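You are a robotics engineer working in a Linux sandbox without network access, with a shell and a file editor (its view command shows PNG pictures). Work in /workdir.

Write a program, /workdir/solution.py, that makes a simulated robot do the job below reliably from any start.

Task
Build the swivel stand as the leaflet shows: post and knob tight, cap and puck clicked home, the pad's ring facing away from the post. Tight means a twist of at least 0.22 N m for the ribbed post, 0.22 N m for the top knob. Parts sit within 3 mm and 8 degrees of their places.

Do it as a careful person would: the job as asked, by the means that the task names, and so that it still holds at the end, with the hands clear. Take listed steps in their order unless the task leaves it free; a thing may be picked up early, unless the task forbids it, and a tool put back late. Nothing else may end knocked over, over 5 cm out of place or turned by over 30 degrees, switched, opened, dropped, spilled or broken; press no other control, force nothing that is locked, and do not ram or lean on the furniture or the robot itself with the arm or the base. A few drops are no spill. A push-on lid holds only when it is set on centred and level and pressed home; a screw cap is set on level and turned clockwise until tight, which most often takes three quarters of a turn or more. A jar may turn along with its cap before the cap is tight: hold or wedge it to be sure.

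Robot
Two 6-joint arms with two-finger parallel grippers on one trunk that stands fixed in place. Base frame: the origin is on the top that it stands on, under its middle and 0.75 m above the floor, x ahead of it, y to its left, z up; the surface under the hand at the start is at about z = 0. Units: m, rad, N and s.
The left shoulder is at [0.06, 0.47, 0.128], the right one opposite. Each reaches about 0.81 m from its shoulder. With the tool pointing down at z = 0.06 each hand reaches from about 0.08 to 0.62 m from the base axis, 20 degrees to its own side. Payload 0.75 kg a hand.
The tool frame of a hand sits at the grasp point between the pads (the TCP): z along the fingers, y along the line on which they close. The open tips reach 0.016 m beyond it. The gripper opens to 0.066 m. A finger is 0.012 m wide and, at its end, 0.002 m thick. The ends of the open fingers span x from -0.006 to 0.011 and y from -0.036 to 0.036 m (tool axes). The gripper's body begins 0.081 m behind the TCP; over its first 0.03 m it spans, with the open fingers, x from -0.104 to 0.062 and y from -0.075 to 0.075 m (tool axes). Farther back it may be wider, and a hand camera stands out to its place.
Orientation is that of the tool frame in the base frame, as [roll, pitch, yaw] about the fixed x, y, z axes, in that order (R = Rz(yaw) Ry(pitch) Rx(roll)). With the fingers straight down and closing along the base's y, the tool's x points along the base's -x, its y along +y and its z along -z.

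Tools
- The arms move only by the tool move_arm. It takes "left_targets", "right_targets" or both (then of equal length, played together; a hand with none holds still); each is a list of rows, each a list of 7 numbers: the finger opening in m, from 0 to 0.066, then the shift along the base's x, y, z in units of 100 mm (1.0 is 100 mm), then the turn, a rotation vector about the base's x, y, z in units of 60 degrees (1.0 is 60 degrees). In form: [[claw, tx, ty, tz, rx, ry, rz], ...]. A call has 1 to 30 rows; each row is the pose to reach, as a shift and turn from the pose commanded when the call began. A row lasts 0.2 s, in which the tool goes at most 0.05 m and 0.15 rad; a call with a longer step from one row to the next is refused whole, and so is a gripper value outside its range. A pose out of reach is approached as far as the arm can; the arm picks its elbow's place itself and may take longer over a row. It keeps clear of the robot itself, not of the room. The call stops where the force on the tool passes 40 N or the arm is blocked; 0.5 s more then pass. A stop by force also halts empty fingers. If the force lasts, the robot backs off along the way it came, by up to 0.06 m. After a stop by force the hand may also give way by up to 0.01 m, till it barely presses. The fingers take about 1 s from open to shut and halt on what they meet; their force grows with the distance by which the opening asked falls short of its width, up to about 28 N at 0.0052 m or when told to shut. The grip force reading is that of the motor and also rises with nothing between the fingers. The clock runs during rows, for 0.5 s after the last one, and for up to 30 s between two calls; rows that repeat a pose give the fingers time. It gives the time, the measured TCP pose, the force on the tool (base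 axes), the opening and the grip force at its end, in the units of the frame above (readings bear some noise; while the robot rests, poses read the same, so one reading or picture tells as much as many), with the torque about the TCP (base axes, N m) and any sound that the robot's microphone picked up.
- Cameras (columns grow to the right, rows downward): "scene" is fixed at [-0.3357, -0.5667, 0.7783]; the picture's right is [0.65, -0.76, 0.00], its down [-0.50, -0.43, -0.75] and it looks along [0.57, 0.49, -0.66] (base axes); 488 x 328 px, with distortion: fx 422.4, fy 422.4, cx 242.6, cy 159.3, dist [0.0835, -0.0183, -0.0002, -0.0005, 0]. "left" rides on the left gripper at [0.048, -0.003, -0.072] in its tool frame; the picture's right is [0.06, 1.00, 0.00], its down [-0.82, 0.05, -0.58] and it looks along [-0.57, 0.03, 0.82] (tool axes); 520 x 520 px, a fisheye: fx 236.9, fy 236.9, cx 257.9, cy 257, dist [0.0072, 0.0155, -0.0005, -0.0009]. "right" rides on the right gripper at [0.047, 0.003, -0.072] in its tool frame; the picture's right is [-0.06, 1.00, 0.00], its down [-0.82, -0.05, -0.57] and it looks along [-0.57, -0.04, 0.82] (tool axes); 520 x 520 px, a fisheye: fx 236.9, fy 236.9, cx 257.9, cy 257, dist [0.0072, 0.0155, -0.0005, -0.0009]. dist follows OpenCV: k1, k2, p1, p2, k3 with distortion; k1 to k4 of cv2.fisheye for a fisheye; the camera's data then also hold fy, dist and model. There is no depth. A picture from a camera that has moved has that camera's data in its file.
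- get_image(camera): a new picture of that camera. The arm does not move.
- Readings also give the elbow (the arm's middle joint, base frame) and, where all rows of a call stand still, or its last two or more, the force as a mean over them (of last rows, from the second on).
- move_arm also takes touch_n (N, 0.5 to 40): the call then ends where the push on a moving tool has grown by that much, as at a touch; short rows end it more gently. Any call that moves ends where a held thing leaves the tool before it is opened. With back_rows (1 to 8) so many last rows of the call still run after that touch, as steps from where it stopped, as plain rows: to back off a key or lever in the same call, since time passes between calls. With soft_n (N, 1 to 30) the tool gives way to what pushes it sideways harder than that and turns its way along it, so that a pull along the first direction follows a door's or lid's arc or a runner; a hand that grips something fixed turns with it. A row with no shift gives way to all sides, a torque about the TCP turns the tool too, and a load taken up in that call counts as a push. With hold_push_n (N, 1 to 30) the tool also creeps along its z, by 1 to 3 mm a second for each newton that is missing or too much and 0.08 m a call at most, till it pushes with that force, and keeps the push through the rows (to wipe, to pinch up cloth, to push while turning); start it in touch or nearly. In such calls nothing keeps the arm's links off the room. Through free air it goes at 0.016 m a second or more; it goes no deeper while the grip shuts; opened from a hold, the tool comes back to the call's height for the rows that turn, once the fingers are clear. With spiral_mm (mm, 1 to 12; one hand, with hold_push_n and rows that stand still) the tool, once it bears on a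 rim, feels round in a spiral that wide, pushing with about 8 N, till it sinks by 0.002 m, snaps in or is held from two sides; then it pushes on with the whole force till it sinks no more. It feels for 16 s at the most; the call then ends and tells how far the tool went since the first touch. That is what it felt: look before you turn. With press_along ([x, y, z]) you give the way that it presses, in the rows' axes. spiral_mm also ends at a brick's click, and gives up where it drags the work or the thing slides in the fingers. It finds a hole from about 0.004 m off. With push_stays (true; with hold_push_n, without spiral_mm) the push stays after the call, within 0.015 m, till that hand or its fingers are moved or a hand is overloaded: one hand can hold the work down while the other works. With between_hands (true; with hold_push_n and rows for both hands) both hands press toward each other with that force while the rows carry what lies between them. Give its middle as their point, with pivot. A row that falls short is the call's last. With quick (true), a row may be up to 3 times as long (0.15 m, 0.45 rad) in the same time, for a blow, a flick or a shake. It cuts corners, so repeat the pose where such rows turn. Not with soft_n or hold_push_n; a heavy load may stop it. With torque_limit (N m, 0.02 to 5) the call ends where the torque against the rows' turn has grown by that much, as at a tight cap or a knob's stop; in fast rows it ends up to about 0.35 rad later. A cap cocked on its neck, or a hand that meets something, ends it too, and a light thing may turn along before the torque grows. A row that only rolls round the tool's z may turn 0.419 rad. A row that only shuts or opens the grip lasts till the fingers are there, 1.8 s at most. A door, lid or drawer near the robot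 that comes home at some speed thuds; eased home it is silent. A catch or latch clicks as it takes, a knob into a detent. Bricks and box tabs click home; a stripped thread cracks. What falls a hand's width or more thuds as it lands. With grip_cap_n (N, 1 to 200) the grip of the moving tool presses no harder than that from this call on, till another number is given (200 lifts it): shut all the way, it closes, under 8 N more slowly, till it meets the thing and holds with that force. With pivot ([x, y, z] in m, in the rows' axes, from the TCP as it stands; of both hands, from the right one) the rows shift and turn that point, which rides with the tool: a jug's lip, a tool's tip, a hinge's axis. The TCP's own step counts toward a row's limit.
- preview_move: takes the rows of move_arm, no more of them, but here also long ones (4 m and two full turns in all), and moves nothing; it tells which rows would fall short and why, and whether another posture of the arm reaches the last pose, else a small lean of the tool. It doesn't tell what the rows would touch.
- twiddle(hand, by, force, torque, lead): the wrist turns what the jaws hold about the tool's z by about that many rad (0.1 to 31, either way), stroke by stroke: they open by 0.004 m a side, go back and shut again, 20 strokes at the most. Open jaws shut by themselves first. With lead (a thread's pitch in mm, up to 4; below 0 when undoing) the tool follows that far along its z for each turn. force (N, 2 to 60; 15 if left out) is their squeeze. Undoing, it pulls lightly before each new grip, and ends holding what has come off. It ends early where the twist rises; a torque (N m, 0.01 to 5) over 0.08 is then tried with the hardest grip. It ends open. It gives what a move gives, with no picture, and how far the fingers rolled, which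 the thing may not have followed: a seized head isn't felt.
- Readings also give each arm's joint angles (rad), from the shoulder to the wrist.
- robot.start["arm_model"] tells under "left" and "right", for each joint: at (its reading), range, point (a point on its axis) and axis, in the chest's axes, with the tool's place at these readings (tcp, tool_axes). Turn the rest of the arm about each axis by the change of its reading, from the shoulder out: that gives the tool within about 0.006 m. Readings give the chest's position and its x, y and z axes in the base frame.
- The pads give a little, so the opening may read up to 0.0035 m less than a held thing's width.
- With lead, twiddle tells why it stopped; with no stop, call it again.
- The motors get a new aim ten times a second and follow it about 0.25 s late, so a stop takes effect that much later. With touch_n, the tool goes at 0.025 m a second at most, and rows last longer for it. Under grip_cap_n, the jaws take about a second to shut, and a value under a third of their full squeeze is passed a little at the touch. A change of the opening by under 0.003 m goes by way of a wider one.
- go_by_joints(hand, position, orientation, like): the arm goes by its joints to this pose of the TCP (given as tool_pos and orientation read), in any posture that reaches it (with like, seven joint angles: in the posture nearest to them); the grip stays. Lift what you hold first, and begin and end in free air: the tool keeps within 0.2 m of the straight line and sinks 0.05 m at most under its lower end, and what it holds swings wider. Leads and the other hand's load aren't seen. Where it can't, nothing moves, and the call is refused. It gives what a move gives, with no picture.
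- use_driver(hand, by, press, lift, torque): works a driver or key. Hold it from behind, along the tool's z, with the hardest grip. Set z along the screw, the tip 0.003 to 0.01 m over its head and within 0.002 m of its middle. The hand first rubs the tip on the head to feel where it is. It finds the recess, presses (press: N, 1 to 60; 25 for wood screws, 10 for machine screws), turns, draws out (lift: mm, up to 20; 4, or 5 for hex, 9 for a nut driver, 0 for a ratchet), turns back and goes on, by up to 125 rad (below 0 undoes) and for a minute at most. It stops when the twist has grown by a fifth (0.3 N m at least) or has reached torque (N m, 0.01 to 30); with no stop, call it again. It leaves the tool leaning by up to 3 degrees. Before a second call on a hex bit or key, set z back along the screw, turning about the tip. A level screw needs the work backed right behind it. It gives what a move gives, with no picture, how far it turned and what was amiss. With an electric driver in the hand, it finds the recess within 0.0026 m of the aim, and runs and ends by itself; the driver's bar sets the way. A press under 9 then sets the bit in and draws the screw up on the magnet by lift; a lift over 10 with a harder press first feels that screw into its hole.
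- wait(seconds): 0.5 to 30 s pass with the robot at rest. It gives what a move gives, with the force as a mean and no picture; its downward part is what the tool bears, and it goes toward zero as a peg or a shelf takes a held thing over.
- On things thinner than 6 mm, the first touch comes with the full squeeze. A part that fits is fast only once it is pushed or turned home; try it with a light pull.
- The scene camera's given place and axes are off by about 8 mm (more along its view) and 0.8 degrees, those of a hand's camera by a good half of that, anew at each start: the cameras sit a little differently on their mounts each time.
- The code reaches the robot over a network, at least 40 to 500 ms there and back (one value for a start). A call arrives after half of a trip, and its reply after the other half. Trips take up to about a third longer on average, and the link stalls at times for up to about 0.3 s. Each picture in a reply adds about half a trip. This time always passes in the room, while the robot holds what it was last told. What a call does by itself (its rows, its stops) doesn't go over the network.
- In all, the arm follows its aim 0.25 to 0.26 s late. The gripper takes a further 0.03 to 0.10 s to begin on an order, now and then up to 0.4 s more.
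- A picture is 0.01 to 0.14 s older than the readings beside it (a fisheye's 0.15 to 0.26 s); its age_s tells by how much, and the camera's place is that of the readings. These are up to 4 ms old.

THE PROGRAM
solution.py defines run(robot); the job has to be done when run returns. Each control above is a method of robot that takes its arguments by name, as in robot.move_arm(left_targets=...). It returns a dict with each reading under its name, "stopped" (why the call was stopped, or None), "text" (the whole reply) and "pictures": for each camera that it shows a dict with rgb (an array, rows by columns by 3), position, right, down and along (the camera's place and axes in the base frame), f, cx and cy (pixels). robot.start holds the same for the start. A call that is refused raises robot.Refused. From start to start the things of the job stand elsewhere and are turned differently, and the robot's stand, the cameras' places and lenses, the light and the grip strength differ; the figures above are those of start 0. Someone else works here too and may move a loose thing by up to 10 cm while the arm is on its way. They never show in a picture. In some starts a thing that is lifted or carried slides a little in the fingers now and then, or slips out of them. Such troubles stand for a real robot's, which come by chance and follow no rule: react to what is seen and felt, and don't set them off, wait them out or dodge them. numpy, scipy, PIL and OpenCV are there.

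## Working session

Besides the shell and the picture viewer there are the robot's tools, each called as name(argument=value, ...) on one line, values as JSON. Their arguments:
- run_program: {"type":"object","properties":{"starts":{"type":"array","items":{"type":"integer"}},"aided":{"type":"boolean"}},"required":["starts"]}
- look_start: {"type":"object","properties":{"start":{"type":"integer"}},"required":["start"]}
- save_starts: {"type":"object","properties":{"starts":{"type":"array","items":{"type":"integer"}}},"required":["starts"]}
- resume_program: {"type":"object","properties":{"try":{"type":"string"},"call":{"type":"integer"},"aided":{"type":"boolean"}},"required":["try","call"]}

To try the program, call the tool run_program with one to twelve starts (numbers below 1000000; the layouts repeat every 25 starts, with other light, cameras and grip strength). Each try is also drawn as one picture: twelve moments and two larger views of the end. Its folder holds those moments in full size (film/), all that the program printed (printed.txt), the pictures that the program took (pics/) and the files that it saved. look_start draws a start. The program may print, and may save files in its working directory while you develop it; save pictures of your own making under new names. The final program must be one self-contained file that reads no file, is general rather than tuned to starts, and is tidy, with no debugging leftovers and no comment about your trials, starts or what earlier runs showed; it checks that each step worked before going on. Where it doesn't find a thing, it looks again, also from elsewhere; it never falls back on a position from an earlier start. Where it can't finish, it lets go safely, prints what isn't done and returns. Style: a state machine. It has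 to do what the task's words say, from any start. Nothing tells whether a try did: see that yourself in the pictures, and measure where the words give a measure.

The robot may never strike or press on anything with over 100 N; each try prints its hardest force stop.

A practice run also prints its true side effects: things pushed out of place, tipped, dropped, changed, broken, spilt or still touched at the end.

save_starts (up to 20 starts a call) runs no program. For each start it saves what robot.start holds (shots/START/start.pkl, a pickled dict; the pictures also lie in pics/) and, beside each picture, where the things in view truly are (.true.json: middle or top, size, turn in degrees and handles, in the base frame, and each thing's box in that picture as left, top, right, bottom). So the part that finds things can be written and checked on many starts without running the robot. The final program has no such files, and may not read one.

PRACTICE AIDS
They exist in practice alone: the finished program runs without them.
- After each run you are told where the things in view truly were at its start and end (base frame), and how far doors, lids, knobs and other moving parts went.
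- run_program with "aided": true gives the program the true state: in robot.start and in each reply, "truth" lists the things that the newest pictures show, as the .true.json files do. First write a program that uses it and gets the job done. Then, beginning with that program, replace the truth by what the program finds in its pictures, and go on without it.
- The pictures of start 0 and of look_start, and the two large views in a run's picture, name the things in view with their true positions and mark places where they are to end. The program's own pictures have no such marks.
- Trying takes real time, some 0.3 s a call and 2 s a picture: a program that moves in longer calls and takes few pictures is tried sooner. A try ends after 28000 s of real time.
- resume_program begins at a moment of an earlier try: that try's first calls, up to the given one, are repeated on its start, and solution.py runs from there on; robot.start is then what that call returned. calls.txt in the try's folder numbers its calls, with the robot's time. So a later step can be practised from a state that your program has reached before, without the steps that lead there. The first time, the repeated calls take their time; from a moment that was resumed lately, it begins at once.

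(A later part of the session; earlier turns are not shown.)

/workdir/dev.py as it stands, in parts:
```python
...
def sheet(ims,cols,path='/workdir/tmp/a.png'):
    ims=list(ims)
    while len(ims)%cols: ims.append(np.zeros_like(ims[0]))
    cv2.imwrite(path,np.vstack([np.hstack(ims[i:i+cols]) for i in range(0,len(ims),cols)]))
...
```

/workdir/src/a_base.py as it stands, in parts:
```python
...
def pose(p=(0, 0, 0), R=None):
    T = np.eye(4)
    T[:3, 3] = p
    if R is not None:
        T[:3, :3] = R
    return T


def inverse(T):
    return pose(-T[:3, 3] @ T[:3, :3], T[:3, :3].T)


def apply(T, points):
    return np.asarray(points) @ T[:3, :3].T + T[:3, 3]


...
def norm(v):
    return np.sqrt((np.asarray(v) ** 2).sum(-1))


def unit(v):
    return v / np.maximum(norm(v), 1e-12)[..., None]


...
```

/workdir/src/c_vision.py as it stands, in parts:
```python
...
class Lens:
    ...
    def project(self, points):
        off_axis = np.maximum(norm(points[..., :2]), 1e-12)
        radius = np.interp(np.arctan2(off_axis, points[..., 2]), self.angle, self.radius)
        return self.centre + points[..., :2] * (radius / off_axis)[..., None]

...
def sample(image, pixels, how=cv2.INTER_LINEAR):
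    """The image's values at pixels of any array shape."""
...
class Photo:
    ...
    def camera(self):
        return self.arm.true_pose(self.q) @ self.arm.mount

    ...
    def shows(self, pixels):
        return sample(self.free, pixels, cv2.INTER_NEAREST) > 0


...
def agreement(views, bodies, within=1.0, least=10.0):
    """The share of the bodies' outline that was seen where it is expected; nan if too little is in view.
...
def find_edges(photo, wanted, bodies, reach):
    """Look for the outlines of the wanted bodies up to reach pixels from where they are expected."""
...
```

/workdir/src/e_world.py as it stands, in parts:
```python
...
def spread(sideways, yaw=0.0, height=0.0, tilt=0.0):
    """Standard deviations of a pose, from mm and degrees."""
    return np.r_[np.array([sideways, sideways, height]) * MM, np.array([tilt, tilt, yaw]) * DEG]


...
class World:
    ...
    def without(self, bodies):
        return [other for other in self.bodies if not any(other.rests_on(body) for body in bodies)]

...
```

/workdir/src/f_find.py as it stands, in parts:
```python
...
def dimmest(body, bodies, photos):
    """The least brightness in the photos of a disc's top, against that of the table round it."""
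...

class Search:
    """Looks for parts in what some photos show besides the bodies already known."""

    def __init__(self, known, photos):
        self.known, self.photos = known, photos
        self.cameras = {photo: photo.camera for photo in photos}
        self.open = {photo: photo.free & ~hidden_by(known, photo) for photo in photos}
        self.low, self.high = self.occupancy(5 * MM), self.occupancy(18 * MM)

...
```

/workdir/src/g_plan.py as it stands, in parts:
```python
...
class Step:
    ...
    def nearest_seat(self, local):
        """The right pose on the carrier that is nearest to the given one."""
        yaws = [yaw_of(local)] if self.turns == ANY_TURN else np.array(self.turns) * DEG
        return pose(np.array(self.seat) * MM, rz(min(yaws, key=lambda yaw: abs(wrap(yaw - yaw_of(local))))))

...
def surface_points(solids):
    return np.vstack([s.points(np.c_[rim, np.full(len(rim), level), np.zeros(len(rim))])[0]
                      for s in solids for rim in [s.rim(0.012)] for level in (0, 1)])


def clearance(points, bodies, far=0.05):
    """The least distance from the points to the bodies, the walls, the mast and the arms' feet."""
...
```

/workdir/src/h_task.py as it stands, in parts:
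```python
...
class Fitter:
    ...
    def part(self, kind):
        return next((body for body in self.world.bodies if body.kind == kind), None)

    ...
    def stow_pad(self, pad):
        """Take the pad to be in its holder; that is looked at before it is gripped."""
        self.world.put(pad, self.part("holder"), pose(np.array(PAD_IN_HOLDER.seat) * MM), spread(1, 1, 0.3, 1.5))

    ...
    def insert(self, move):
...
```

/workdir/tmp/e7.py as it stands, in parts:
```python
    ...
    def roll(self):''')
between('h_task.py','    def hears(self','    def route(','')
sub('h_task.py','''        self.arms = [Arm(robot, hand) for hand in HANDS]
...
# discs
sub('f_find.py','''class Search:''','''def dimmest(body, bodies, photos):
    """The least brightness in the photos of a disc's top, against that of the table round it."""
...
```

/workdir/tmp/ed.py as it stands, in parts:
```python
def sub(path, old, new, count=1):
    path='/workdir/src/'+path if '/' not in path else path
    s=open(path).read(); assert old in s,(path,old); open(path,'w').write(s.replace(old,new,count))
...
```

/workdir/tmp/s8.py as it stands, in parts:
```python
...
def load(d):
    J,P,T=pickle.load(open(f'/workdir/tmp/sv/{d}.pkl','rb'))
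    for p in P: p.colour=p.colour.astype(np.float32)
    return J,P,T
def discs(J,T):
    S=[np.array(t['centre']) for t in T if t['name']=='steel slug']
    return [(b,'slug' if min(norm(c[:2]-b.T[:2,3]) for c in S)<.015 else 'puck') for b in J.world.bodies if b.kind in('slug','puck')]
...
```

```bash
cd /workdir; cat src/i_job.py; cat tmp/mock2.py; cat tmp/s8.py tmp/s6.py tmp/ed.py
```

```text
# ---------------------------------------------------------------- the state machine

SMALL = ("slug",) * 4 + ("trim", "glide", "glide", "puck", "cap", "knob")
# Things are sought in these rounds, the large ones first.
KIT = (SCENERY, ("plate", "cover", "collar", "link"), SMALL + ("post", "cradle", "socket"))
SITES = [p for p in itertools.product(np.arange(0.18, 0.27, 0.01), np.arange(-0.06, 0.02, 0.01), [0])
         if norm(p[:2] - SHOULDER["right"][:2]) < 0.495 and norm(p[:2] - SHOULDER["left"][:2]) < 0.53]
KEEP_OUT = {"slug": 0.086, "cover": 0.08, "trim": 0.09, "post": 0.11, "link": 0.13, "socket": 0.13}
MOST_TRIES = 14


def upright_at(places):
    return [pose(place, rz(a * DEG)) for place in places for a in ANY_TURN]


class Job(Fitter):
    """Each state is a method that does its work and gives the next state."""

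    def __init__(self, robot):
        super().__init__(robot)
        self.site, self.move, self.overview = None, None, []

    @property
    def step(self):
        return next((step for step in self.steps if not step.done), None)

    def loose(self):
        return [body for body in self.others(self.part("plate")) if body.kind in GRIPS]

    def blockers(self, site):
        return [body for body in self.loose()
                if norm(apply(body.T, surface_points(body.solids))[:, :2] - site[:2]).min() < KEEP_OUT.get(body.kind, 0.105)]

    def free_places(self, body, arms):
        """Poses for the body on one free spot after another, the roomiest and nearest first."""
        others = self.others(body) + [Body("site", [disc(110, 0, 20, DARK)], pose(self.site))]
        outline, start = surface_points(body.solids), body.T[:3, 3]
        turned = [turned_on_table(body.solids, a * DEG) for a in ANY_TURN]
        enough = norm(apply(turned[0], outline)[:, :2]).max() + 0.04

        def merit(spot):
            room, head_room = clearance(spot[None], others, enough), clearance(spot[None] + 0.11 * UP, others, 0.15)
            return 12 * room + 4 * head_room - norm(spot - start)

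        spots, offered = [SHOULDER[arm.hand] * [1, 1, 0] + reach * rz(SIDE[arm.hand] * bearing)[:, 0] for arm in arms
                          for reach in np.arange(0.26, 0.48, 0.03) for bearing in np.arange(0, 1.4, 0.08)], [start]
        for spot in sorted(spots, key=merit, reverse=True):
            if norm(np.array(offered) - spot).min() > 0.06:
                offered.append(spot)
                yield [shifted(T, spot) for T in turned if clearance(apply(T, outline) + spot, others) > 0.015]

    def plan_aside(self, body):
        """A move of the body to a free spot, or else of a neighbour that may be in the way."""
        crowd = sorted(self.loose(), key=lambda other: norm(other.T[:3, 3] - body.T[:3, 3]))[:3]
        moves = (self.plan_move(other, places) for other in crowd if self.plan_move(other, [other.T])
                 for places in itertools.islice(self.free_places(other, self.arms), 8) if other.kind != "pad")
        return next(filter(None, moves), None)

    def reopen_popped(self):
        """If fewer parts are clicked home than should be, the likeliest one is to be pressed again."""
        home = [step for step in reversed(self.steps) if step.fixing == "clicks" and step.done]
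        suspect = min(home, key=lambda step: step.silent_presses, default=None)
        if home and self.sounds.count("snap") - self.sounds.count("pop") < len(home) and suspect.silent_presses < 2:
            suspect.done = False

    # ---- states

    def survey(self):
        world, photos = self.world, self.overview
        self.park(self.arms[1])
        for arm in self.arms:
            for view in VIEWS:
                self.travel(arm, hand_pose(arm.hand, *view))
                photos.append(self.photograph(arm))
            self.park(arm)
        world.calibrate(photos)
        for kind in sum(KIT, ()):
            world.lose(Body(kind, SHAPES[kind], pose()))
        self.stow_pad(Body("pad", SHAPES["pad"], pose()))
        for rounds in ([SMALL + ("plate", "cover")], KIT):
            for body in world.bodies:
                body.missed = not body.parent
            for kinds in rounds:
                self.locate([body for body in world.bodies if body.kind in kinds], photos, 0.45)
            for photo in photos:
                world.absorb([photo])
        return self.plan

    def tell_puck(self):
        """The puck is shaped much like a slug, but it is white from every side, and steel only where it mirrors
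        a lamp. Discs that leave a doubt are looked at from the side."""
        world = self.world
        discs = [body for body in world.bodies if body.kind in ("slug", "puck")]
        whiteness = {body: dimmest(body, world.bodies, self.overview) for body in discs}
        for arm, body in itertools.product(self.arms, sorted(discs, key=whiteness.get)):
            if min(whiteness[body], sorted(whiteness.values())[-2]) > 0.68:
                if self.watch(arm, body.T[:3, 3], np.zeros(3), [Body("hand", HAND_SOLIDS, self.mate(arm).T)]):
                    self.look(arm)
                    whiteness[body] = min(whiteness[body], dimmest(body, world.bodies, [self.photograph(arm)]))
                    self.park(arm)
        note("   whiteness", [(body.kind, round(float(w), 2)) for body, w in whiteness.items()])  # DEV
        puck, whitest = self.part("puck"), max(discs, key=whiteness.get)
        for body, T in ((puck, whitest.T), (whitest, puck.T)):
            world.put(body, None, T, spread(2, 2))
        self.overview = []
        return self.plan

    def search(self):
        """Look from one place after another, the nearest first, until the missed thing is found."""
        body = self.world.missed()[0]
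        views = [(arm, hand_pose(arm.hand, *view)) for arm in self.arms for view in VIEWS]
        for arm, view in sorted(views, key=lambda v: norm(apply(v[1], (-0.08, 0, 0.2)) - body.T[:3, 3])):
            if clearance(apply(view, hand_points(OPEN)), self.world.bodies) > 0.03:
                self.park(self.mate(arm))
                self.travel(arm, view, OPEN)
                self.look(arm)
            if not body.missed:
                return self.plan
        print(f"The {body.kind} can't be found.")
        return self.finish

    def plan(self):
        checkpoint(self, "plan")  # DEV
        self.reopen_popped()
        plate, step = self.part("plate"), self.step
        if self.world.missed():
            return self.search
        if self.overview:
            return self.tell_puck
        if step is None or step.setbacks > MOST_TRIES:
            return self.finish
        if self.site is None:
            self.site = min(map(np.array, SITES), key=lambda p: len(self.blockers(p)) + norm(p - (0.21, -0.01, 0)))
        if norm(plate.T[:3, 3] - self.site) > 0.022:
            blockers = self.blockers(self.site)
            self.move = self.plan_aside(blockers[0]) if blockers else self.plan_move(plate, self.stand_goals(self.site))
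        else:
            goals = self.goals(step)
            step.body = step.body or min((b for b in self.loose() if b.kind == step.kind), key=lambda b: norm(b.T[:3, 3] - goals[0][:3, 3]))
            self.move = self.plan_move(step.body, goals, step) or self.plan_aside(step.body)
        step.moves += 1
        if not self.move or step.moves > MOST_TRIES:
            note("SETBACK", "no way")  # DEV
            print(f"No way is found to go on with the {step.name}.")
            return self.finish
        return self.take

    def take(self):
        move, step = self.move, self.move.step
        self.grasp(move)
        move.sounds_before = len(self.sounds)
        if step and step.fixing != "rests" and step.sits(above=step.entries[0] - 1.5):
            move.seat, move.eyes = step.nearest_seat(move.body.local), (move.arm,)
            return self.tighten if step.fixing == "screws" else self.click
        self.lift(move)
        return self.fit if step else self.put_down

    def put_down(self):
        self.park(self.mate(self.move.arm))
        self.set_down(self.move.arm, self.move.body, self.move.goals)
        note("   set down", truth_offset(self.move.body))  # DEV
        return self.plan

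    def put_back(self):
        """Return the held part to where it lay, or to a free spot, so that it can be gripped anew."""
        move = self.move
        if move.body.kind == "pad":
            move.step = replace(PAD_IN_HOLDER, body=move.body)
            return self.fit
        origin, outline = standing(move.origin), surface_points(move.body.solids)
        free = clearance(apply(origin, outline), self.others(move.body)) > 0.01
        move.step, move.goals = None, [origin] * int(free) + next(self.free_places(move.body, [move.arm]))
        return self.put_down

    def fit(self):
        checkpoint(self, "fit")  # DEV
        move = self.move
        if move.step in self.steps and (move.tries > 2 or self.part("plate").missed or not move.held_well()):
            return self.put_back
        self.bring(move)
        self.insert(move)
        return {"rests": self.let_go, "screws": self.tighten, "clicks": self.click}[move.step.fixing]

    def tighten(self):
        self.screw(self.move)
        return self.let_go

    def click(self):
        move = self.move
        for force in (12, 19, 26):
            if not self.has_clicked(move):
                move.arm.press(force)
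                note("   press", force, move.arm.T[2, 3] * 1e3, move.arm.reply[move.arm.hand + "_force"])  # DEV
        if not self.has_clicked(move):
            if self.held(move.arm):
                raise Setback(f"the {move.body.kind} does not click")
            move.step.silent_presses += 1
        return self.let_go

    def let_go(self):
        move = self.move
        if move.body.kind == "socket":
            move.seat = pose(move.seat[:3, 3])  # It is the same either way round, and the pad's turn counts from it.
        move.arm.press(5 if move.step.fixing == "clicks" else 0)
        self.release(move.arm, move.body, self.part(move.step.carrier), move.seat)
        return self.check

    def check(self):
        body, step, seat = self.move.body, self.move.step, self.move.seat
        stuck = [shifted(seat, height * MM * UP) for height in np.arange(0, step.entries[-1] + 3, 4)]
        seen = self.look(*self.move.eyes, guesses={body: (stuck + strayed(body)[0], spread(1, 4, 2, 3))})
        note("   seen", seen[body], twist_between(seat, body.local) * 1e3, true_of(body.kind, body.T[:3, 3]))  # DEV
        if seen[body] < 0.2 < seen[self.part("plate")]:
            self.world.lose(body)
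        if seen[body] < 0.2 or not step.sits():
            raise Setback(f"the {step.name} does not sit right")
        step.done = True
        return self.plan

    def recover(self):
        """Get the hands clear and look; then go on with the part that is still held, if any."""
        move, step = self.move, self.step or self.steps[-1]
        step.setbacks += 1
        if step.setbacks > MOST_TRIES + 3:
            return self.finish
        for arm in self.arms:
            self.get_clear(arm)
        if not self.world.bodies:
            return self.survey
        self.look(*self.arms)
        if not move or not self.held(move.arm):
            return self.plan
        move.tries += 1
        return self.fit if move.step else self.put_back if move.tries > 2 else self.put_down

    def finish(self):
        """Set down whatever is still held, and take the hands away."""
        for arm in self.arms:
            load = self.held(arm)
            if load:
                arm.sink(load.T[2, 3] + 5 * MM)
                self.release(arm, load, None, load.T)
        for arm in self.arms:
            self.park(arm)

    def work(self, state):
        while state:
            try:
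                state = state()
            except (Setback, self.arms[0].robot.Refused) as trouble:
                note("SETBACK", trouble)  # DEV
                if False:  # DEV
                    print(f"Setback: {trouble}.")  # DEDENT
                state = None if state == self.finish else self.recover


def run(robot):
    job = Job(robot)
    job.work(job.survey)
    undone = [step.name for step in job.steps if not step.done]
    print(f"Not done: {', '.join(undone)}." if undone else "The stand is built.")
import sys; sys.path.insert(0,'/workdir/tmp')
from mock import *
def from_ck(path,chaos=0,state='plan'):
    J=pickle.load(open(path,'rb')); upgrade(J,path.split('/')[-2]); J.__class__=MJ; st=int(path.split('start')[1].split('/')[0]); R=Mock(st%25,chaos); ROBOT[:]=[R]; R.job=J; J.log=[]; J.clues=[]
    for old,new in zip(J.steps,leaflet_steps()):
        for k in ('seat','entries','turns','fixing','carrier','frail'): setattr(old,k,getattr(new,k))
    for b in J.world.bodies: b.solids=SHAPES[b.kind]
    for a in J.arms: a.robot=R; R.T[a.hand]=forward(a.hand,a.q); R.q[a.hand]=a.q; a.aim=a.q.copy(); a.bias[:]=0; a.slack=SLACK.copy(); R.w[a.hand]=a.width
    def note(*a):
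        if a[0]=='SETBACK' and J.log[-1:]!=['!'+str(a[1])[:45]]: J.log.append('!'+str(a[1])[:45])
        assert len(J.log)<90,J.log
    dev.note=note; dev.print=lambda *a: J.log.append(' '.join(map(str,a)))
    t=time.time(); J.work(getattr(J,state)); J.log.append("UNDONE "+J.step.name if J.step else "ok")
    print(st,f'cpu {time.time()-t:.0f} sim {R.clock:.0f}',J.site[:2],' '.join(J.log),flush=True); return J
def first_ck(d): return min(glob.glob(d+'/ck_*.pkl'),key=lambda f:int(f.split('ck_')[1][:-4]))
if __name__=='__main__':
    for p in sys.argv[1:]: from_ck(p if p.endswith('.pkl') else first_ck(p),int(os.environ.get('CHAOS',0)))
import sys; sys.path.insert(0,'/workdir')
from dev import *
def load(d):
    J,P,T=pickle.load(open(f'/workdir/tmp/sv/{d}.pkl','rb'))
    for p in P: p.colour=p.colour.astype(np.float32)
    return J,P,T
def discs(J,T):
    S=[np.array(t['centre']) for t in T if t['name']=='steel slug']
    return [(b,'slug' if min(norm(c[:2]-b.T[:2,3]) for c in S)<.015 else 'puck') for b in J.world.bodies if b.kind in('slug','puck')]
if __name__=='__main__':
  ims=[]
  for d in sys.argv[1:]:
    J,P,T=load(d); D=discs(J,T); S=Search(J.world.without([b for b,_ in D]),P)
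    for b,k in sorted(D,key=lambda x:(x[1],x[0].kind))[:3]:
        ph=S.best_photos(b,8)
        for p in ph:
            u=p.lens.project(apply(inverse(p.camera),b.T[:3,3]+.006*UP)); M=np.array([[-2.5,0,60+2.5*u[0]],[0,-2.5,60+2.5*u[1]]])
            im=cv2.warpAffine(p.rgb[...,::-1].copy(),M,(120,120),flags=cv2.INTER_CUBIC); cv2.putText(im,k+p.arm.hand[0],(2,12),0,.4,(0,0,255)); ims.append(im)
        ims+=[np.zeros_like(im)]*(8-len(ph))
  sheet(ims,8)
import sys; sys.path.insert(0,'/workdir')
from dev import *
import dev,json,resource
dev.checkpoint=lambda *a: None
def survey(d):
    R=Replay(d); J=Job(R); calls=iter([(k,kw['camera']) for k,n,kw,r in R.L if n=='get_image'])
    def travel(arm,goal,opening=None):
        k,h=next(calls); R.n=k-1; assert h==arm.hand; arm.read(R.L[k-1][3])
    J.travel=travel; J.park=lambda a: None; t=time.time(); J.survey(); del J.travel,J.park
    return J,R,time.time()-t
if __name__=='__main__':
  for d in sys.argv[1:]:
    J,R,t=survey('runs/'+d); B=truth_bodies(sum((r.get('truth') or [] for k,n,kw,r in R.L[:R.n+1]),[]))
    print(d,f'{t:.0f}s',resource.getrusage(0).ru_maxrss//1000,'MB',' '.join(f"{b.kind}{'?' if b.missed else ''}:{min([norm((b.T-c.T)[:2,3]) for c in B if c.kind==b.kind],default=0)*1e3:.0f}" for b in J.world.bodies),'holder',round(yaw_of(J.part('holder').T)/DEG),'pad',round(yaw_of(J.part('pad').T)/DEG),[round(yaw_of(c.T)/DEG) for c in B if c.kind=='pad'][:1])
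def sub(path, old, new, count=1):
    path='/workdir/src/'+path if '/' not in path else path
    s=open(path).read(); assert old in s,(path,old); open(path,'w').write(s.replace(old,new,count))
def between(path, a, b, new):
    path='/workdir/src/'+path if '/' not in path else path
    s=open(path).read(); i=s.index(a); j=s.index(b,i) if b else len(s); open(path,'w').write(s[:i]+new+s[j:])
```

```bash
cd /workdir; export OPENBLAS_NUM_THREADS=1; ls tmp/sv; cat > tmp/s10.py <<'E'
import sys; sys.path.insert(0,'/workdir/tmp')
from s8 import *
for f in sorted(glob.glob('/workdir/tmp/sv/*.pkl')):
    d=os.path.basename(f)[:-4]; J,P,T=load(d)
    for b in J.world.bodies: b.solids=SHAPES[b.kind]
    t=time.time(); D=discs(J,T); w=[(k,dimmest(b,J.world.bodies,P)) for b,k in D]
    print(d,' '.join(f'{k[0]}{x:.2f}' for k,x in sorted(w,key=lambda a:-a[1])),f'{time.time()-t:.1f}s')
E
python tmp/s10.py; cat tmp/s7.py | head -30
```

```text
021_start0.pkl
021_start1.pkl
021_start13.pkl
021_start2.pkl
021_start3.pkl
021_start4.pkl
021_start6.pkl
021_start7.pkl
022_start105.pkl
022_start108.pkl
022_start109.pkl
022_start110.pkl
022_start111.pkl
022_start112.pkl
022_start114.pkl
022_start115.pkl
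022_start116.pkl
022_start117.pkl
shape_cap.pk
shape_collar.pk
shape_cover.pk
shape_cradle.pk
shape_glide.pk
shape_holder.pk
shape_knob.pk
shape_leaflet.pk
shape_link.pk
shape_pad.pk
shape_plate.pk
shape_post.pk
shape_puck.pk
shape_slug.pk
shape_socket.pk
shape_trim.pk
021_start0 p1.00 s0.55 s0.55 s0.52 s0.52 0.1s
021_start1 p0.87 s0.73 s0.56 s0.51 s0.50 0.1s
021_start13 p0.80 s0.53 s0.53 s0.53 s0.50 0.1s
021_start2 p0.94 s0.59 s0.56 s0.56 s0.54 0.1s
021_start3 p1.00 s0.53 s0.50 s0.50 s0.50 0.1s
021_start4 p0.95 s0.65 s0.61 s0.60 s0.53 0.1s
021_start6 p0.97 s0.73 s0.66 s0.55 s0.45 0.1s
021_start7 p0.95 s0.59 s0.57 s0.57 s0.57 0.1s
022_start105 p0.81 s0.57 s0.56 s0.56 s0.55 0.1s
022_start108 p0.90 s0.54 s0.53 s0.52 s0.51 0.1s
022_start109 p1.00 s0.82 s0.53 s0.53 s0.52 0.1s
022_start110 p0.90 s0.58 s0.54 s0.53 s0.51 0.1s
022_start111 p1.00 s0.59 s0.54 s0.54 s0.51 0.1s
022_start112 p0.91 s0.62 s0.58 s0.56 s0.54 0.1s
022_start114 p0.97 s0.56 s0.55 s0.51 s0.50 0.1s
022_start115 p0.98 s0.51 s0.51 s0.50 s0.48 0.1s
022_start116 p1.00 s0.60 s0.56 s0.56 s0.52 0.1s
022_start117 p0.98 s0.54 s0.53 s0.52 s0.50 0.1s
import sys; sys.path.insert(0,'/workdir/tmp')
from s6 import *
dev.note=lambda *a: None
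for d in sys.argv[1:]:
    P=[]; old=Job.photograph
    def ph(s,arm): p=old(s,arm); P.append(p); return p
    Job.photograph=ph
    J,R,t=survey('runs/'+d); Job.photograph=old
    T=sum((r.get('truth') or [] for k,n,kw,r in R.L[:R.n+1]),[])
    for a in J.arms: a.robot=None; a.reply=None
    for p in P: p.__dict__.pop('clutter',None); p.colour=p.colour.astype(np.float16)
    pickle.dump((J,P,T),open(f'tmp/sv/{d}.pkl','wb'))
```

```bash
cd /workdir; export OPENBLAS_NUM_THREADS=1; (python tmp/s6.py 022_start105 022_start108 022_start109 022_start110 022_start111 021_start0 021_start1 021_start2 021_start3 > tmp/m1.txt 2>&1 &) ; python tmp/s6.py 022_start112 022_start114 022_start115 022_start116 022_start117 021_start4 021_start6 021_start7 021_start13 > tmp/m2.txt 2>&1; sleep 15; cat tmp/m1.txt tmp/m2.txt | grep -v search | cut -c1-260; grep search tmp/m1.txt | head -8 | cut -c1-330
```

```text
022_start105 14s 422 MB leaflet:0 holder:0 plate:2 cover:5 collar:3 link:2 slug:3 slug:1 slug:4 slug:3 trim:2 glide:2 glide:1 puck:0 cap:0 knob:3 post:3 cradle:1 socket:1 pad:2 holder -90 pad -90 [-90]
022_start108 19s 685 MB leaflet:0 holder:0 plate:3 cover:3 collar:5 link:4 slug:1 slug:2 slug:5 slug:2 trim:5 glide:3 glide:2 puck:0 cap:0 knob:2 post:3 cradle:4 socket:4 pad:5 holder 90 pad 90 [-90]
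022_start109 21s 758 MB leaflet:0 holder:0 plate:6 cover:4 collar:8 link:7 slug:5 slug:75 slug:5 slug:5 trim:5 glide:5 glide:5 puck:0 cap:0 knob:5 post:4 cradle:6 socket:7 pad:7 holder -90 pad -90 [-90]
022_start110 18s 758 MB leaflet:0 holder:0 plate:7 cover:7 collar:5 link:3 slug:6 slug:8 slug:5 slug:6 trim:7 glide:6 glide:3 puck:0 cap:0 knob:4 post:9 cradle:4 socket:5 pad:5 holder -90 pad -90 [-90]
022_start111 20s 786 MB leaflet:0 holder:0 plate:5 cover:6 collar:6 link:4 slug:6 slug:6 slug:6 slug:6 trim:6 glide:6 glide:4 puck:0 cap:0 knob:5 post:6 cradle:4 socket:4 pad:3 holder -90 pad -90 [-90]
[]       refit cap 0.533 0.871 [ -3.82 -13.35   0.     0.     0.    -0.07]
[]       refit cap 0.347 1.0 [ 1.6   8.21 -0.    0.    0.    0.07]
021_start0 21s 804 MB leaflet:0 holder:0 plate:6 cover:9 collar:4 link:4 slug:7 slug:6 slug:6 slug:5 trim:4 glide:4 glide:4 puck:0 cap:0 knob:3 post:5 cradle:2 socket:4 pad:2 holder -89 pad -89 [-90]
[]       refit cover 0.476 0.662 [ 3.47  6.2   0.    0.    0.   -4.86]
021_start1 22s 804 MB leaflet:0 holder:0 plate:8 cover:9 collar:8 link:5 slug:8 slug:7 slug:8 slug:7 trim:8 glide:6 glide:7 puck:0 cap:0 knob:7 post:7 cradle:7 socket:7 pad:7 holder -90 pad -90 [-90]
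[]       refit link 0.229 0.702 [ 5.63 -0.55  0.    0.    0.   30.21]
021_start2 23s 804 MB leaflet:0 holder:0 plate:5 cover:9 collar:4 link:4 slug:8 slug:9 slug:6 slug:5 trim:5 glide:3 glide:4 puck:0 cap:2 knob:2 post:7 cradle:1 socket:5 pad:3 holder -89 pad -89 [-90]
[]       refit link 0.533 0.708 [-4.97 -5.14  0.    0.    0.   -6.27]
[]       refit link 0.635 0.876 [  0.82   4.61   0.     0.    -0.   -10.26]
021_start3 24s 804 MB leaflet:0 holder:0 plate:2 cover:3 collar:3 link:3 slug:4 slug:4 slug:3 slug:3 trim:3 glide:3 glide:3 puck:0 cap:0 knob:2 post:3 cradle:2 socket:3 pad:2 holder -90 pad -90 [-90]
022_start112 16s 399 MB leaflet:0 holder:0 plate:4 cover:6 collar:6 link:4 slug:7 slug:5 slug:5 slug:5 trim:5 glide:5 glide:5 puck:0 cap:0 knob:5 post:6 cradle:4 socket:4 pad:4 holder -90 pad -90 [-90]
[]       refit link 0.241 0.859 [ 2.27  1.02 -0.    0.    0.    9.35]
022_start114 20s 631 MB leaflet:0 holder:0 plate:11 cover:10 collar:13 link:12 slug:10 slug:10 slug:10 slug:10 trim:9 glide:10 glide:10 puck:0 cap:0 knob:11 post:11 cradle:11 socket:11 pad:12 holder -90 pad -90 [-90]
[]       refit puck 0.699 0.822 [-1.61 -1.3   0.    0.    0.    0.07]
[]       refit puck 0.493 0.937 [-1.15 -1.38  0.    0.    0.    0.1 ]
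022_start115 21s 705 MB leaflet:0 holder:0 plate:5 cover:1 collar:8 link:7 slug:4 slug:167 slug:3 slug:3 trim:4 glide:2 glide:4 puck:0 cap:0 knob:6 post:3 cradle:6 socket:5 pad:7 holder -90 pad -90 [-90]
022_start116 20s 705 MB leaflet:0 holder:0 plate:6 cover:7 collar:3 link:4 slug:7 slug:6 slug:5 slug:6 trim:6 glide:4 glide:4 puck:0 cap:0 knob:5 post:6 cradle:4 socket:3 pad:5 holder -90 pad -90 [-90]
[]       refit glide 0.571 0.734 [-9.83  5.23 -0.    0.    0.   -0.51]
[]       refit glide 0.231 0.967 [10.1  -4.26  0.    0.    0.   -0.18]
022_start117 19s 706 MB leaflet:0 holder:0 plate:7 cover:12 collar:5 link:5 slug:9 slug:8 slug:9 slug:8 trim:7 glide:5 glide:7 puck:0 cap:0 knob:7 post:10 cradle:4 socket:4 pad:4 holder -90 pad -90 [-90]
021_start4 19s 709 MB leaflet:0 holder:0 plate:4 cover:4 collar:1 link:5 slug:3 slug:3 slug:4 slug:4 trim:3 glide:5 glide:4 puck:0 cap:0 knob:4 post:3 cradle:5 socket:4 pad:6 holder 90 pad 90 [-90]
021_start6 23s 737 MB leaflet:0 holder:0 plate:5 cover:6 collar:6 link:3 slug:3 slug:5 slug:5 slug:5 trim:6 glide:3 glide:3 puck:0 cap:0 knob:4 post:5 cradle:3 socket:3 pad:3 holder -90 pad -90 [-90]
[]       refit link 0.375 0.842 [  1.2    9.86   0.     0.     0.   -79.05]
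[]       refit link 0.48 0.925 [ -0.99 -10.35   0.    -0.     0.    85.94]
021_start7 23s 737 MB leaflet:0 holder:0 plate:5 cover:8 collar:6 link:5 slug:6 slug:6 slug:7 slug:6 trim:6 glide:5 glide:6 puck:0 cap:0 knob:5 post:7 cradle:5 socket:4 pad:5 holder -90 pad -90 [-90]
021_start13 23s 737 MB leaflet:0 holder:0 plate:2 cover:2 collar:4 link:3 slug:1 slug:2 slug:1 slug:2 trim:0 glide:2 glide:2 puck:0 cap:0 knob:2 post:1 cradle:2 socket:3 pad:3 holder -90 pad -90 [-90]
[]    search [('plate', 0.92), ('cover', 0.97), ('slug', 0.94), ('slug', 0.9), ('slug', 0.77), ('slug', 0.83), ('trim', 0.88), ('glide', 0.93), ('glide', 0.91), ('puck', 0.94), ('cap', 0.89), ('knob', 0.95)]
[]    search [('leaflet', 0.8), ('holder', 0.84)]
[]    search [('plate', 0.92), ('cover', 0.98), ('collar', 0.94), ('link', 0.97)]
[]    search [('slug', 0.94), ('slug', 0.9), ('slug', 0.87), ('slug', 0.86), ('trim', 0.91), ('glide', 0.91), ('glide', 0.93), ('puck', 0.96), ('cap', 0.88), ('knob', 0.97), ('post', 0.88), ('cradle', 0.95), ('socket', 0.91)]
[]    search [('plate', 0.91), ('cover', 0.95), ('slug', 0.97), ('slug', 0.96), ('slug', 0.92), ('slug', 0.91), ('trim', 0.94), ('glide', 0.87), ('glide', 0.85), ('puck', 0.94), ('cap', 0.93), ('knob', 0.92)]
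[]    search [('leaflet', 0.77), ('holder', 0.8)]
[]    search [('plate', 0.92), ('cover', 0.97), ('collar', 0.9), ('link', 0.9)]
[]    search [('slug', 0.92), ('slug', 0.96), ('slug', 0.97), ('slug', 0.91), ('trim', 0.94), ('glide', 0.9), ('glide', 0.88), ('puck', 0.94), ('cap', 0.92), ('knob', 0.9), ('post', 0.89), ('cradle', 0.87), ('socket', 0.94)]
```

```bash
cd /workdir; export OPENBLAS_NUM_THREADS=1; python - <<'E'
import json,glob
for s in range(25):
    try: T=json.load(open(f'shots/{s}/pics/000_scene.true.json'))['things']
    except Exception as e: print(s,e); continue
    print(s,[(t['centre'],t['yaw']) for t in T if 'pad' in t['name'] and 'socket' not in t['name']])
E
cat > tmp/s11.py <<'E'
import sys; sys.path.insert(0,'/workdir/tmp')
from s8 import *
ims=[]
for d in sys.argv[1:]:
    J,P,T=load(d); pad=J.part('pad'); row=[]
    for p in P:
        eye=apply(inverse(pad.T),p.camera[:3,3])-[0,0,.076]; s=np.sign(eye[1]); c=abs(unit(eye)[1])
        g=np.stack(np.meshgrid(np.arange(-50,50)*MM,[s*3.8*MM],.076-np.arange(-50,50)*MM),-1)[0].transpose(1,0,2)
        u=p.lens.project(apply(inverse(p.camera)@pad.T,g)); sh=p.shows(u)
        if sh[25:75,25:75].mean()>.5:
            im=(255*(sample(p.rgb,u)[...,::-1]/255.)**.6).astype(np.uint8).copy(); cv2.putText(im,f'{s*c:.2f}',(2,12),0,.4,(0,0,255)); row.append((c/norm(eye),im))
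    row=[im for _,im in sorted(row,key=lambda r:-r[0])][:10]; ims+=row+[np.zeros((100,100,3),np.uint8)]*(10-len(row))
sheet(ims,10)
E
python tmp/s11.py 022_start108 021_start4 022_start105 022_start109 022_start110 022_start117
```

```text
0 [([0.405, -0.343, 0.069], -90.0)]
1 [([0.405, -0.343, 0.069], -90.0)]
2 [([0.405, -0.393, 0.069], -90.0)]
3 [([0.405, -0.343, 0.069], -90.0)]
4 [([0.405, -0.393, 0.069], -90.0)]
5 [([0.405, -0.343, 0.069], -90.0)]
6 [([0.405, -0.343, 0.069], -90.0)]
7 [([0.405, -0.343, 0.069], -90.0)]
8 [([0.405, -0.343, 0.069], -90.0)]
9 [([0.405, -0.343, 0.069], -90.0)]
10 [([0.405, -0.343, 0.069], -90.0)]
11 [([0.405, -0.343, 0.069], -90.0)]
12 [([0.405, -0.343, 0.069], -90.0)]
13 [([0.405, -0.343, 0.069], -90.0)]
14 [([0.405, -0.343, 0.069], -90.0)]
15 [([0.405, -0.343, 0.069], -90.0)]
16 [([0.405, -0.343, 0.069], -90.0)]
17 [([0.405, -0.343, 0.069], -90.0)]
18 [([0.405, -0.343, 0.069], -90.0)]
19 [([0.405, -0.343, 0.069], -90.0)]
20 [([0.405, -0.343, 0.069], -90.0)]
21 [([0.405, -0.393, 0.069], -90.0)]
22 [([0.405, -0.343, 0.069], -90.0)]
23 [([0.405, -0.343, 0.069], -90.0)]
24 [([0.405, -0.343, 0.069], -90.0)]
```

View /workdir/tmp/a.png

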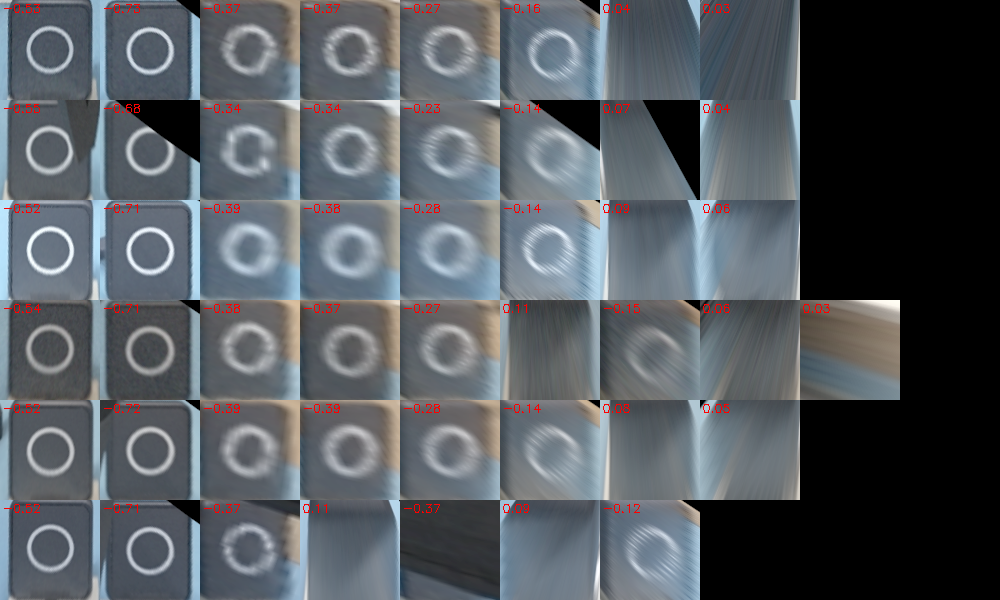

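```bash
cd /workdir; export OPENBLAS_NUM_THREADS=1; cat > tmp/e8.py <<'E'
import sys; sys.path.insert(0,'/workdir/tmp')
from ed import *
sub('f_find.py','''class Search:''','''def ring_is_in_front(pad, photos):
    """Whether the pad's ring is on the face where it is taken to be, by the best view of either face."""
    middle, circle = 76 * MM * UP, np.array([ry(a * DEG)[:, 0] for a in range(0, 360, 15)])
    spots, verdicts = middle + np.arange(8, 32)[:, None, None] * MM * circle, []
    for photo in photos:
        eye = apply(inverse(pad.T), photo.camera[:3, 3]) - middle
        pixels = photo.lens.project(apply(inverse(photo.camera) @ pad.T, spots))
        levels = sample(photo.colour, pixels)[..., 0]
        ring_shows = np.median(levels.max(0)) > 1.4 * np.median(levels)
        verdicts.append((abs(eye[1]) / (eye @ eye) * photo.shows(pixels).mean() ** 4, ring_shows == (eye[1] < 0)))
        pad.ratio = max(getattr(pad, "ratio", (0, 0)), (verdicts[-1][0], np.median(levels.max(0)) / (np.median(levels) + 1e-9)))  # DEV
    return max(verdicts)[1]


class Search:''')
sub('i_job.py','''    def tell_puck(self):''','''    def tell_ring(self):
        holder = self.part("holder")
        if not ring_is_in_front(self.part("pad"), self.overview):
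            self.world.put(holder, None, holder.T @ pose(R=rz(np.pi)), spread(2, 2))
        return self.tell_puck

    def tell_puck(self):''')
sub('i_job.py','''            return self.tell_puck
        if step is None''','''            return self.tell_ring
        if step is None''')
sub('h_task.py','''        self.world.put(pad, self.part("holder"), pose(np.array(PAD_IN_HOLDER.seat) * MM), spread(1, 1, 0.3, 1.5))''','''        holder = self.part("holder")
        self.world.put(pad, holder, PAD_IN_HOLDER.nearest_seat(inverse(holder.T) @ pad.T), spread(1, 1, 0.3, 1.5))''')
E
python tmp/e8.py; cat > tmp/s12.py <<'E'
import sys; sys.path.insert(0,'/workdir/tmp')
from s8 import *
import collections
A=collections.defaultdict(list); Pn=collections.defaultdict(list); rng=np.random.default_rng(0)
for f in sorted(glob.glob('/workdir/tmp/sv/*.pkl')):
    d=os.path.basename(f)[:-4]; J,P,T=load(d); W=J.world
    for b in W.bodies: b.solids=SHAPES[b.kind]
    pad=J.part('pad'); a=ring_is_in_front(pad,P); r=pad.ratio; L=pad.local; pad.local=L@pose(R=rz(np.pi)); b=ring_is_in_front(pad,P); pad.ratio=(0,0); pad.local=L
    print(d,a,b,round(r[1],2),end='; ')
    for b in W.bodies:
        if b.kind in SCENERY+('pad',): continue
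        S=sorted(P,key=lambda p:norm(p.camera[:3,3]-b.T[:3,3]))
        for p in S[:3]:
            Pn[b.kind].append(agreement({p:find_edges(p,[b],W.bodies,2)},[b],least=20))
        L=b.local
        for k in range(3):
            for _ in range(50):
                b.local=pose((rng.uniform(.1,.5),rng.uniform(-.3,.4),0),rz(rng.uniform(0,6)))
                if clearance(apply(b.T,surface_points(b.solids)),W.without([b]))>0.003 and norm((b.local-L)[:3,3])>.03: break
            for p in sorted(P,key=lambda p:norm(p.camera[:3,3]-b.T[:3,3]))[:3]:
                A[b.kind].append(agreement({p:find_edges(p,[b],W.bodies,2)},[b],least=20))
        b.local=L
print()
for k in A: print(k,'absent',np.nanpercentile(A[k],[50,90,99,100]),'present',np.nanpercentile(Pn[k],[1,10,50]))
E
python tmp/s12.py
```

```text
021_start0 True False 3.96; 021_start1 True False 4.06; 021_start13 True False 3.55; 021_start2 True False 1.69; 021_start3 True False 3.88; 021_start4 True False 3.97; 021_start6 True False 4.21; 021_start7 True False 4.05; 022_start105 True False 3.82; 022_start108 True False 4.17; 022_start109 True False 3.57; 022_start110 True False 3.72; 022_start111 True False 3.36; 022_start112 True False 3.52; 022_start114 True False 4.1; 022_start115 True False 3.7; 022_start116 True False 3.86; 022_start117 True False 4.11; 
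plate absent [0.13 0.29 0.35 0.4 ] present [0.52 0.82 0.91]
cover absent [0.1  0.19 0.29 0.3 ] present [0.52 0.58 0.83]
collar absent [0.09 0.23 0.27 0.33] present [0.55 0.74 0.84]
link absent [0.09 0.19 0.25 0.28] present [0.29 0.61 0.87]
slug absent [0.19 0.19 0.19 0.19] present [nan nan nan]
trim absent [0.09 0.19 0.31 0.39] present [0.61 0.81 0.96]
glide absent [0.06 0.14 0.23 0.26] present [0.42 0.81 0.96]
puck absent [0.06 0.16 0.28 0.33] present [0.44 0.79 0.92]
cap absent [0.08 0.16 0.22 0.23] present [0.67 0.86 0.96]
knob absent [0.09 0.18 0.24 0.25] present [0.53 0.7  0.9 ]
post absent [0.09 0.21 0.27 0.29] present [0.52 0.66 0.82]
cradle absent [0.09 0.19 0.25 0.28] present [0.38 0.63 0.81]
socket absent [0.09 0.21 0.3  0.31] present [0.2  0.71 0.9 ]
numpy/lib/_nanfunctions_impl.py:1406: RuntimeWarning: All-NaN slice encountered
  return _nanquantile_unchecked(
```

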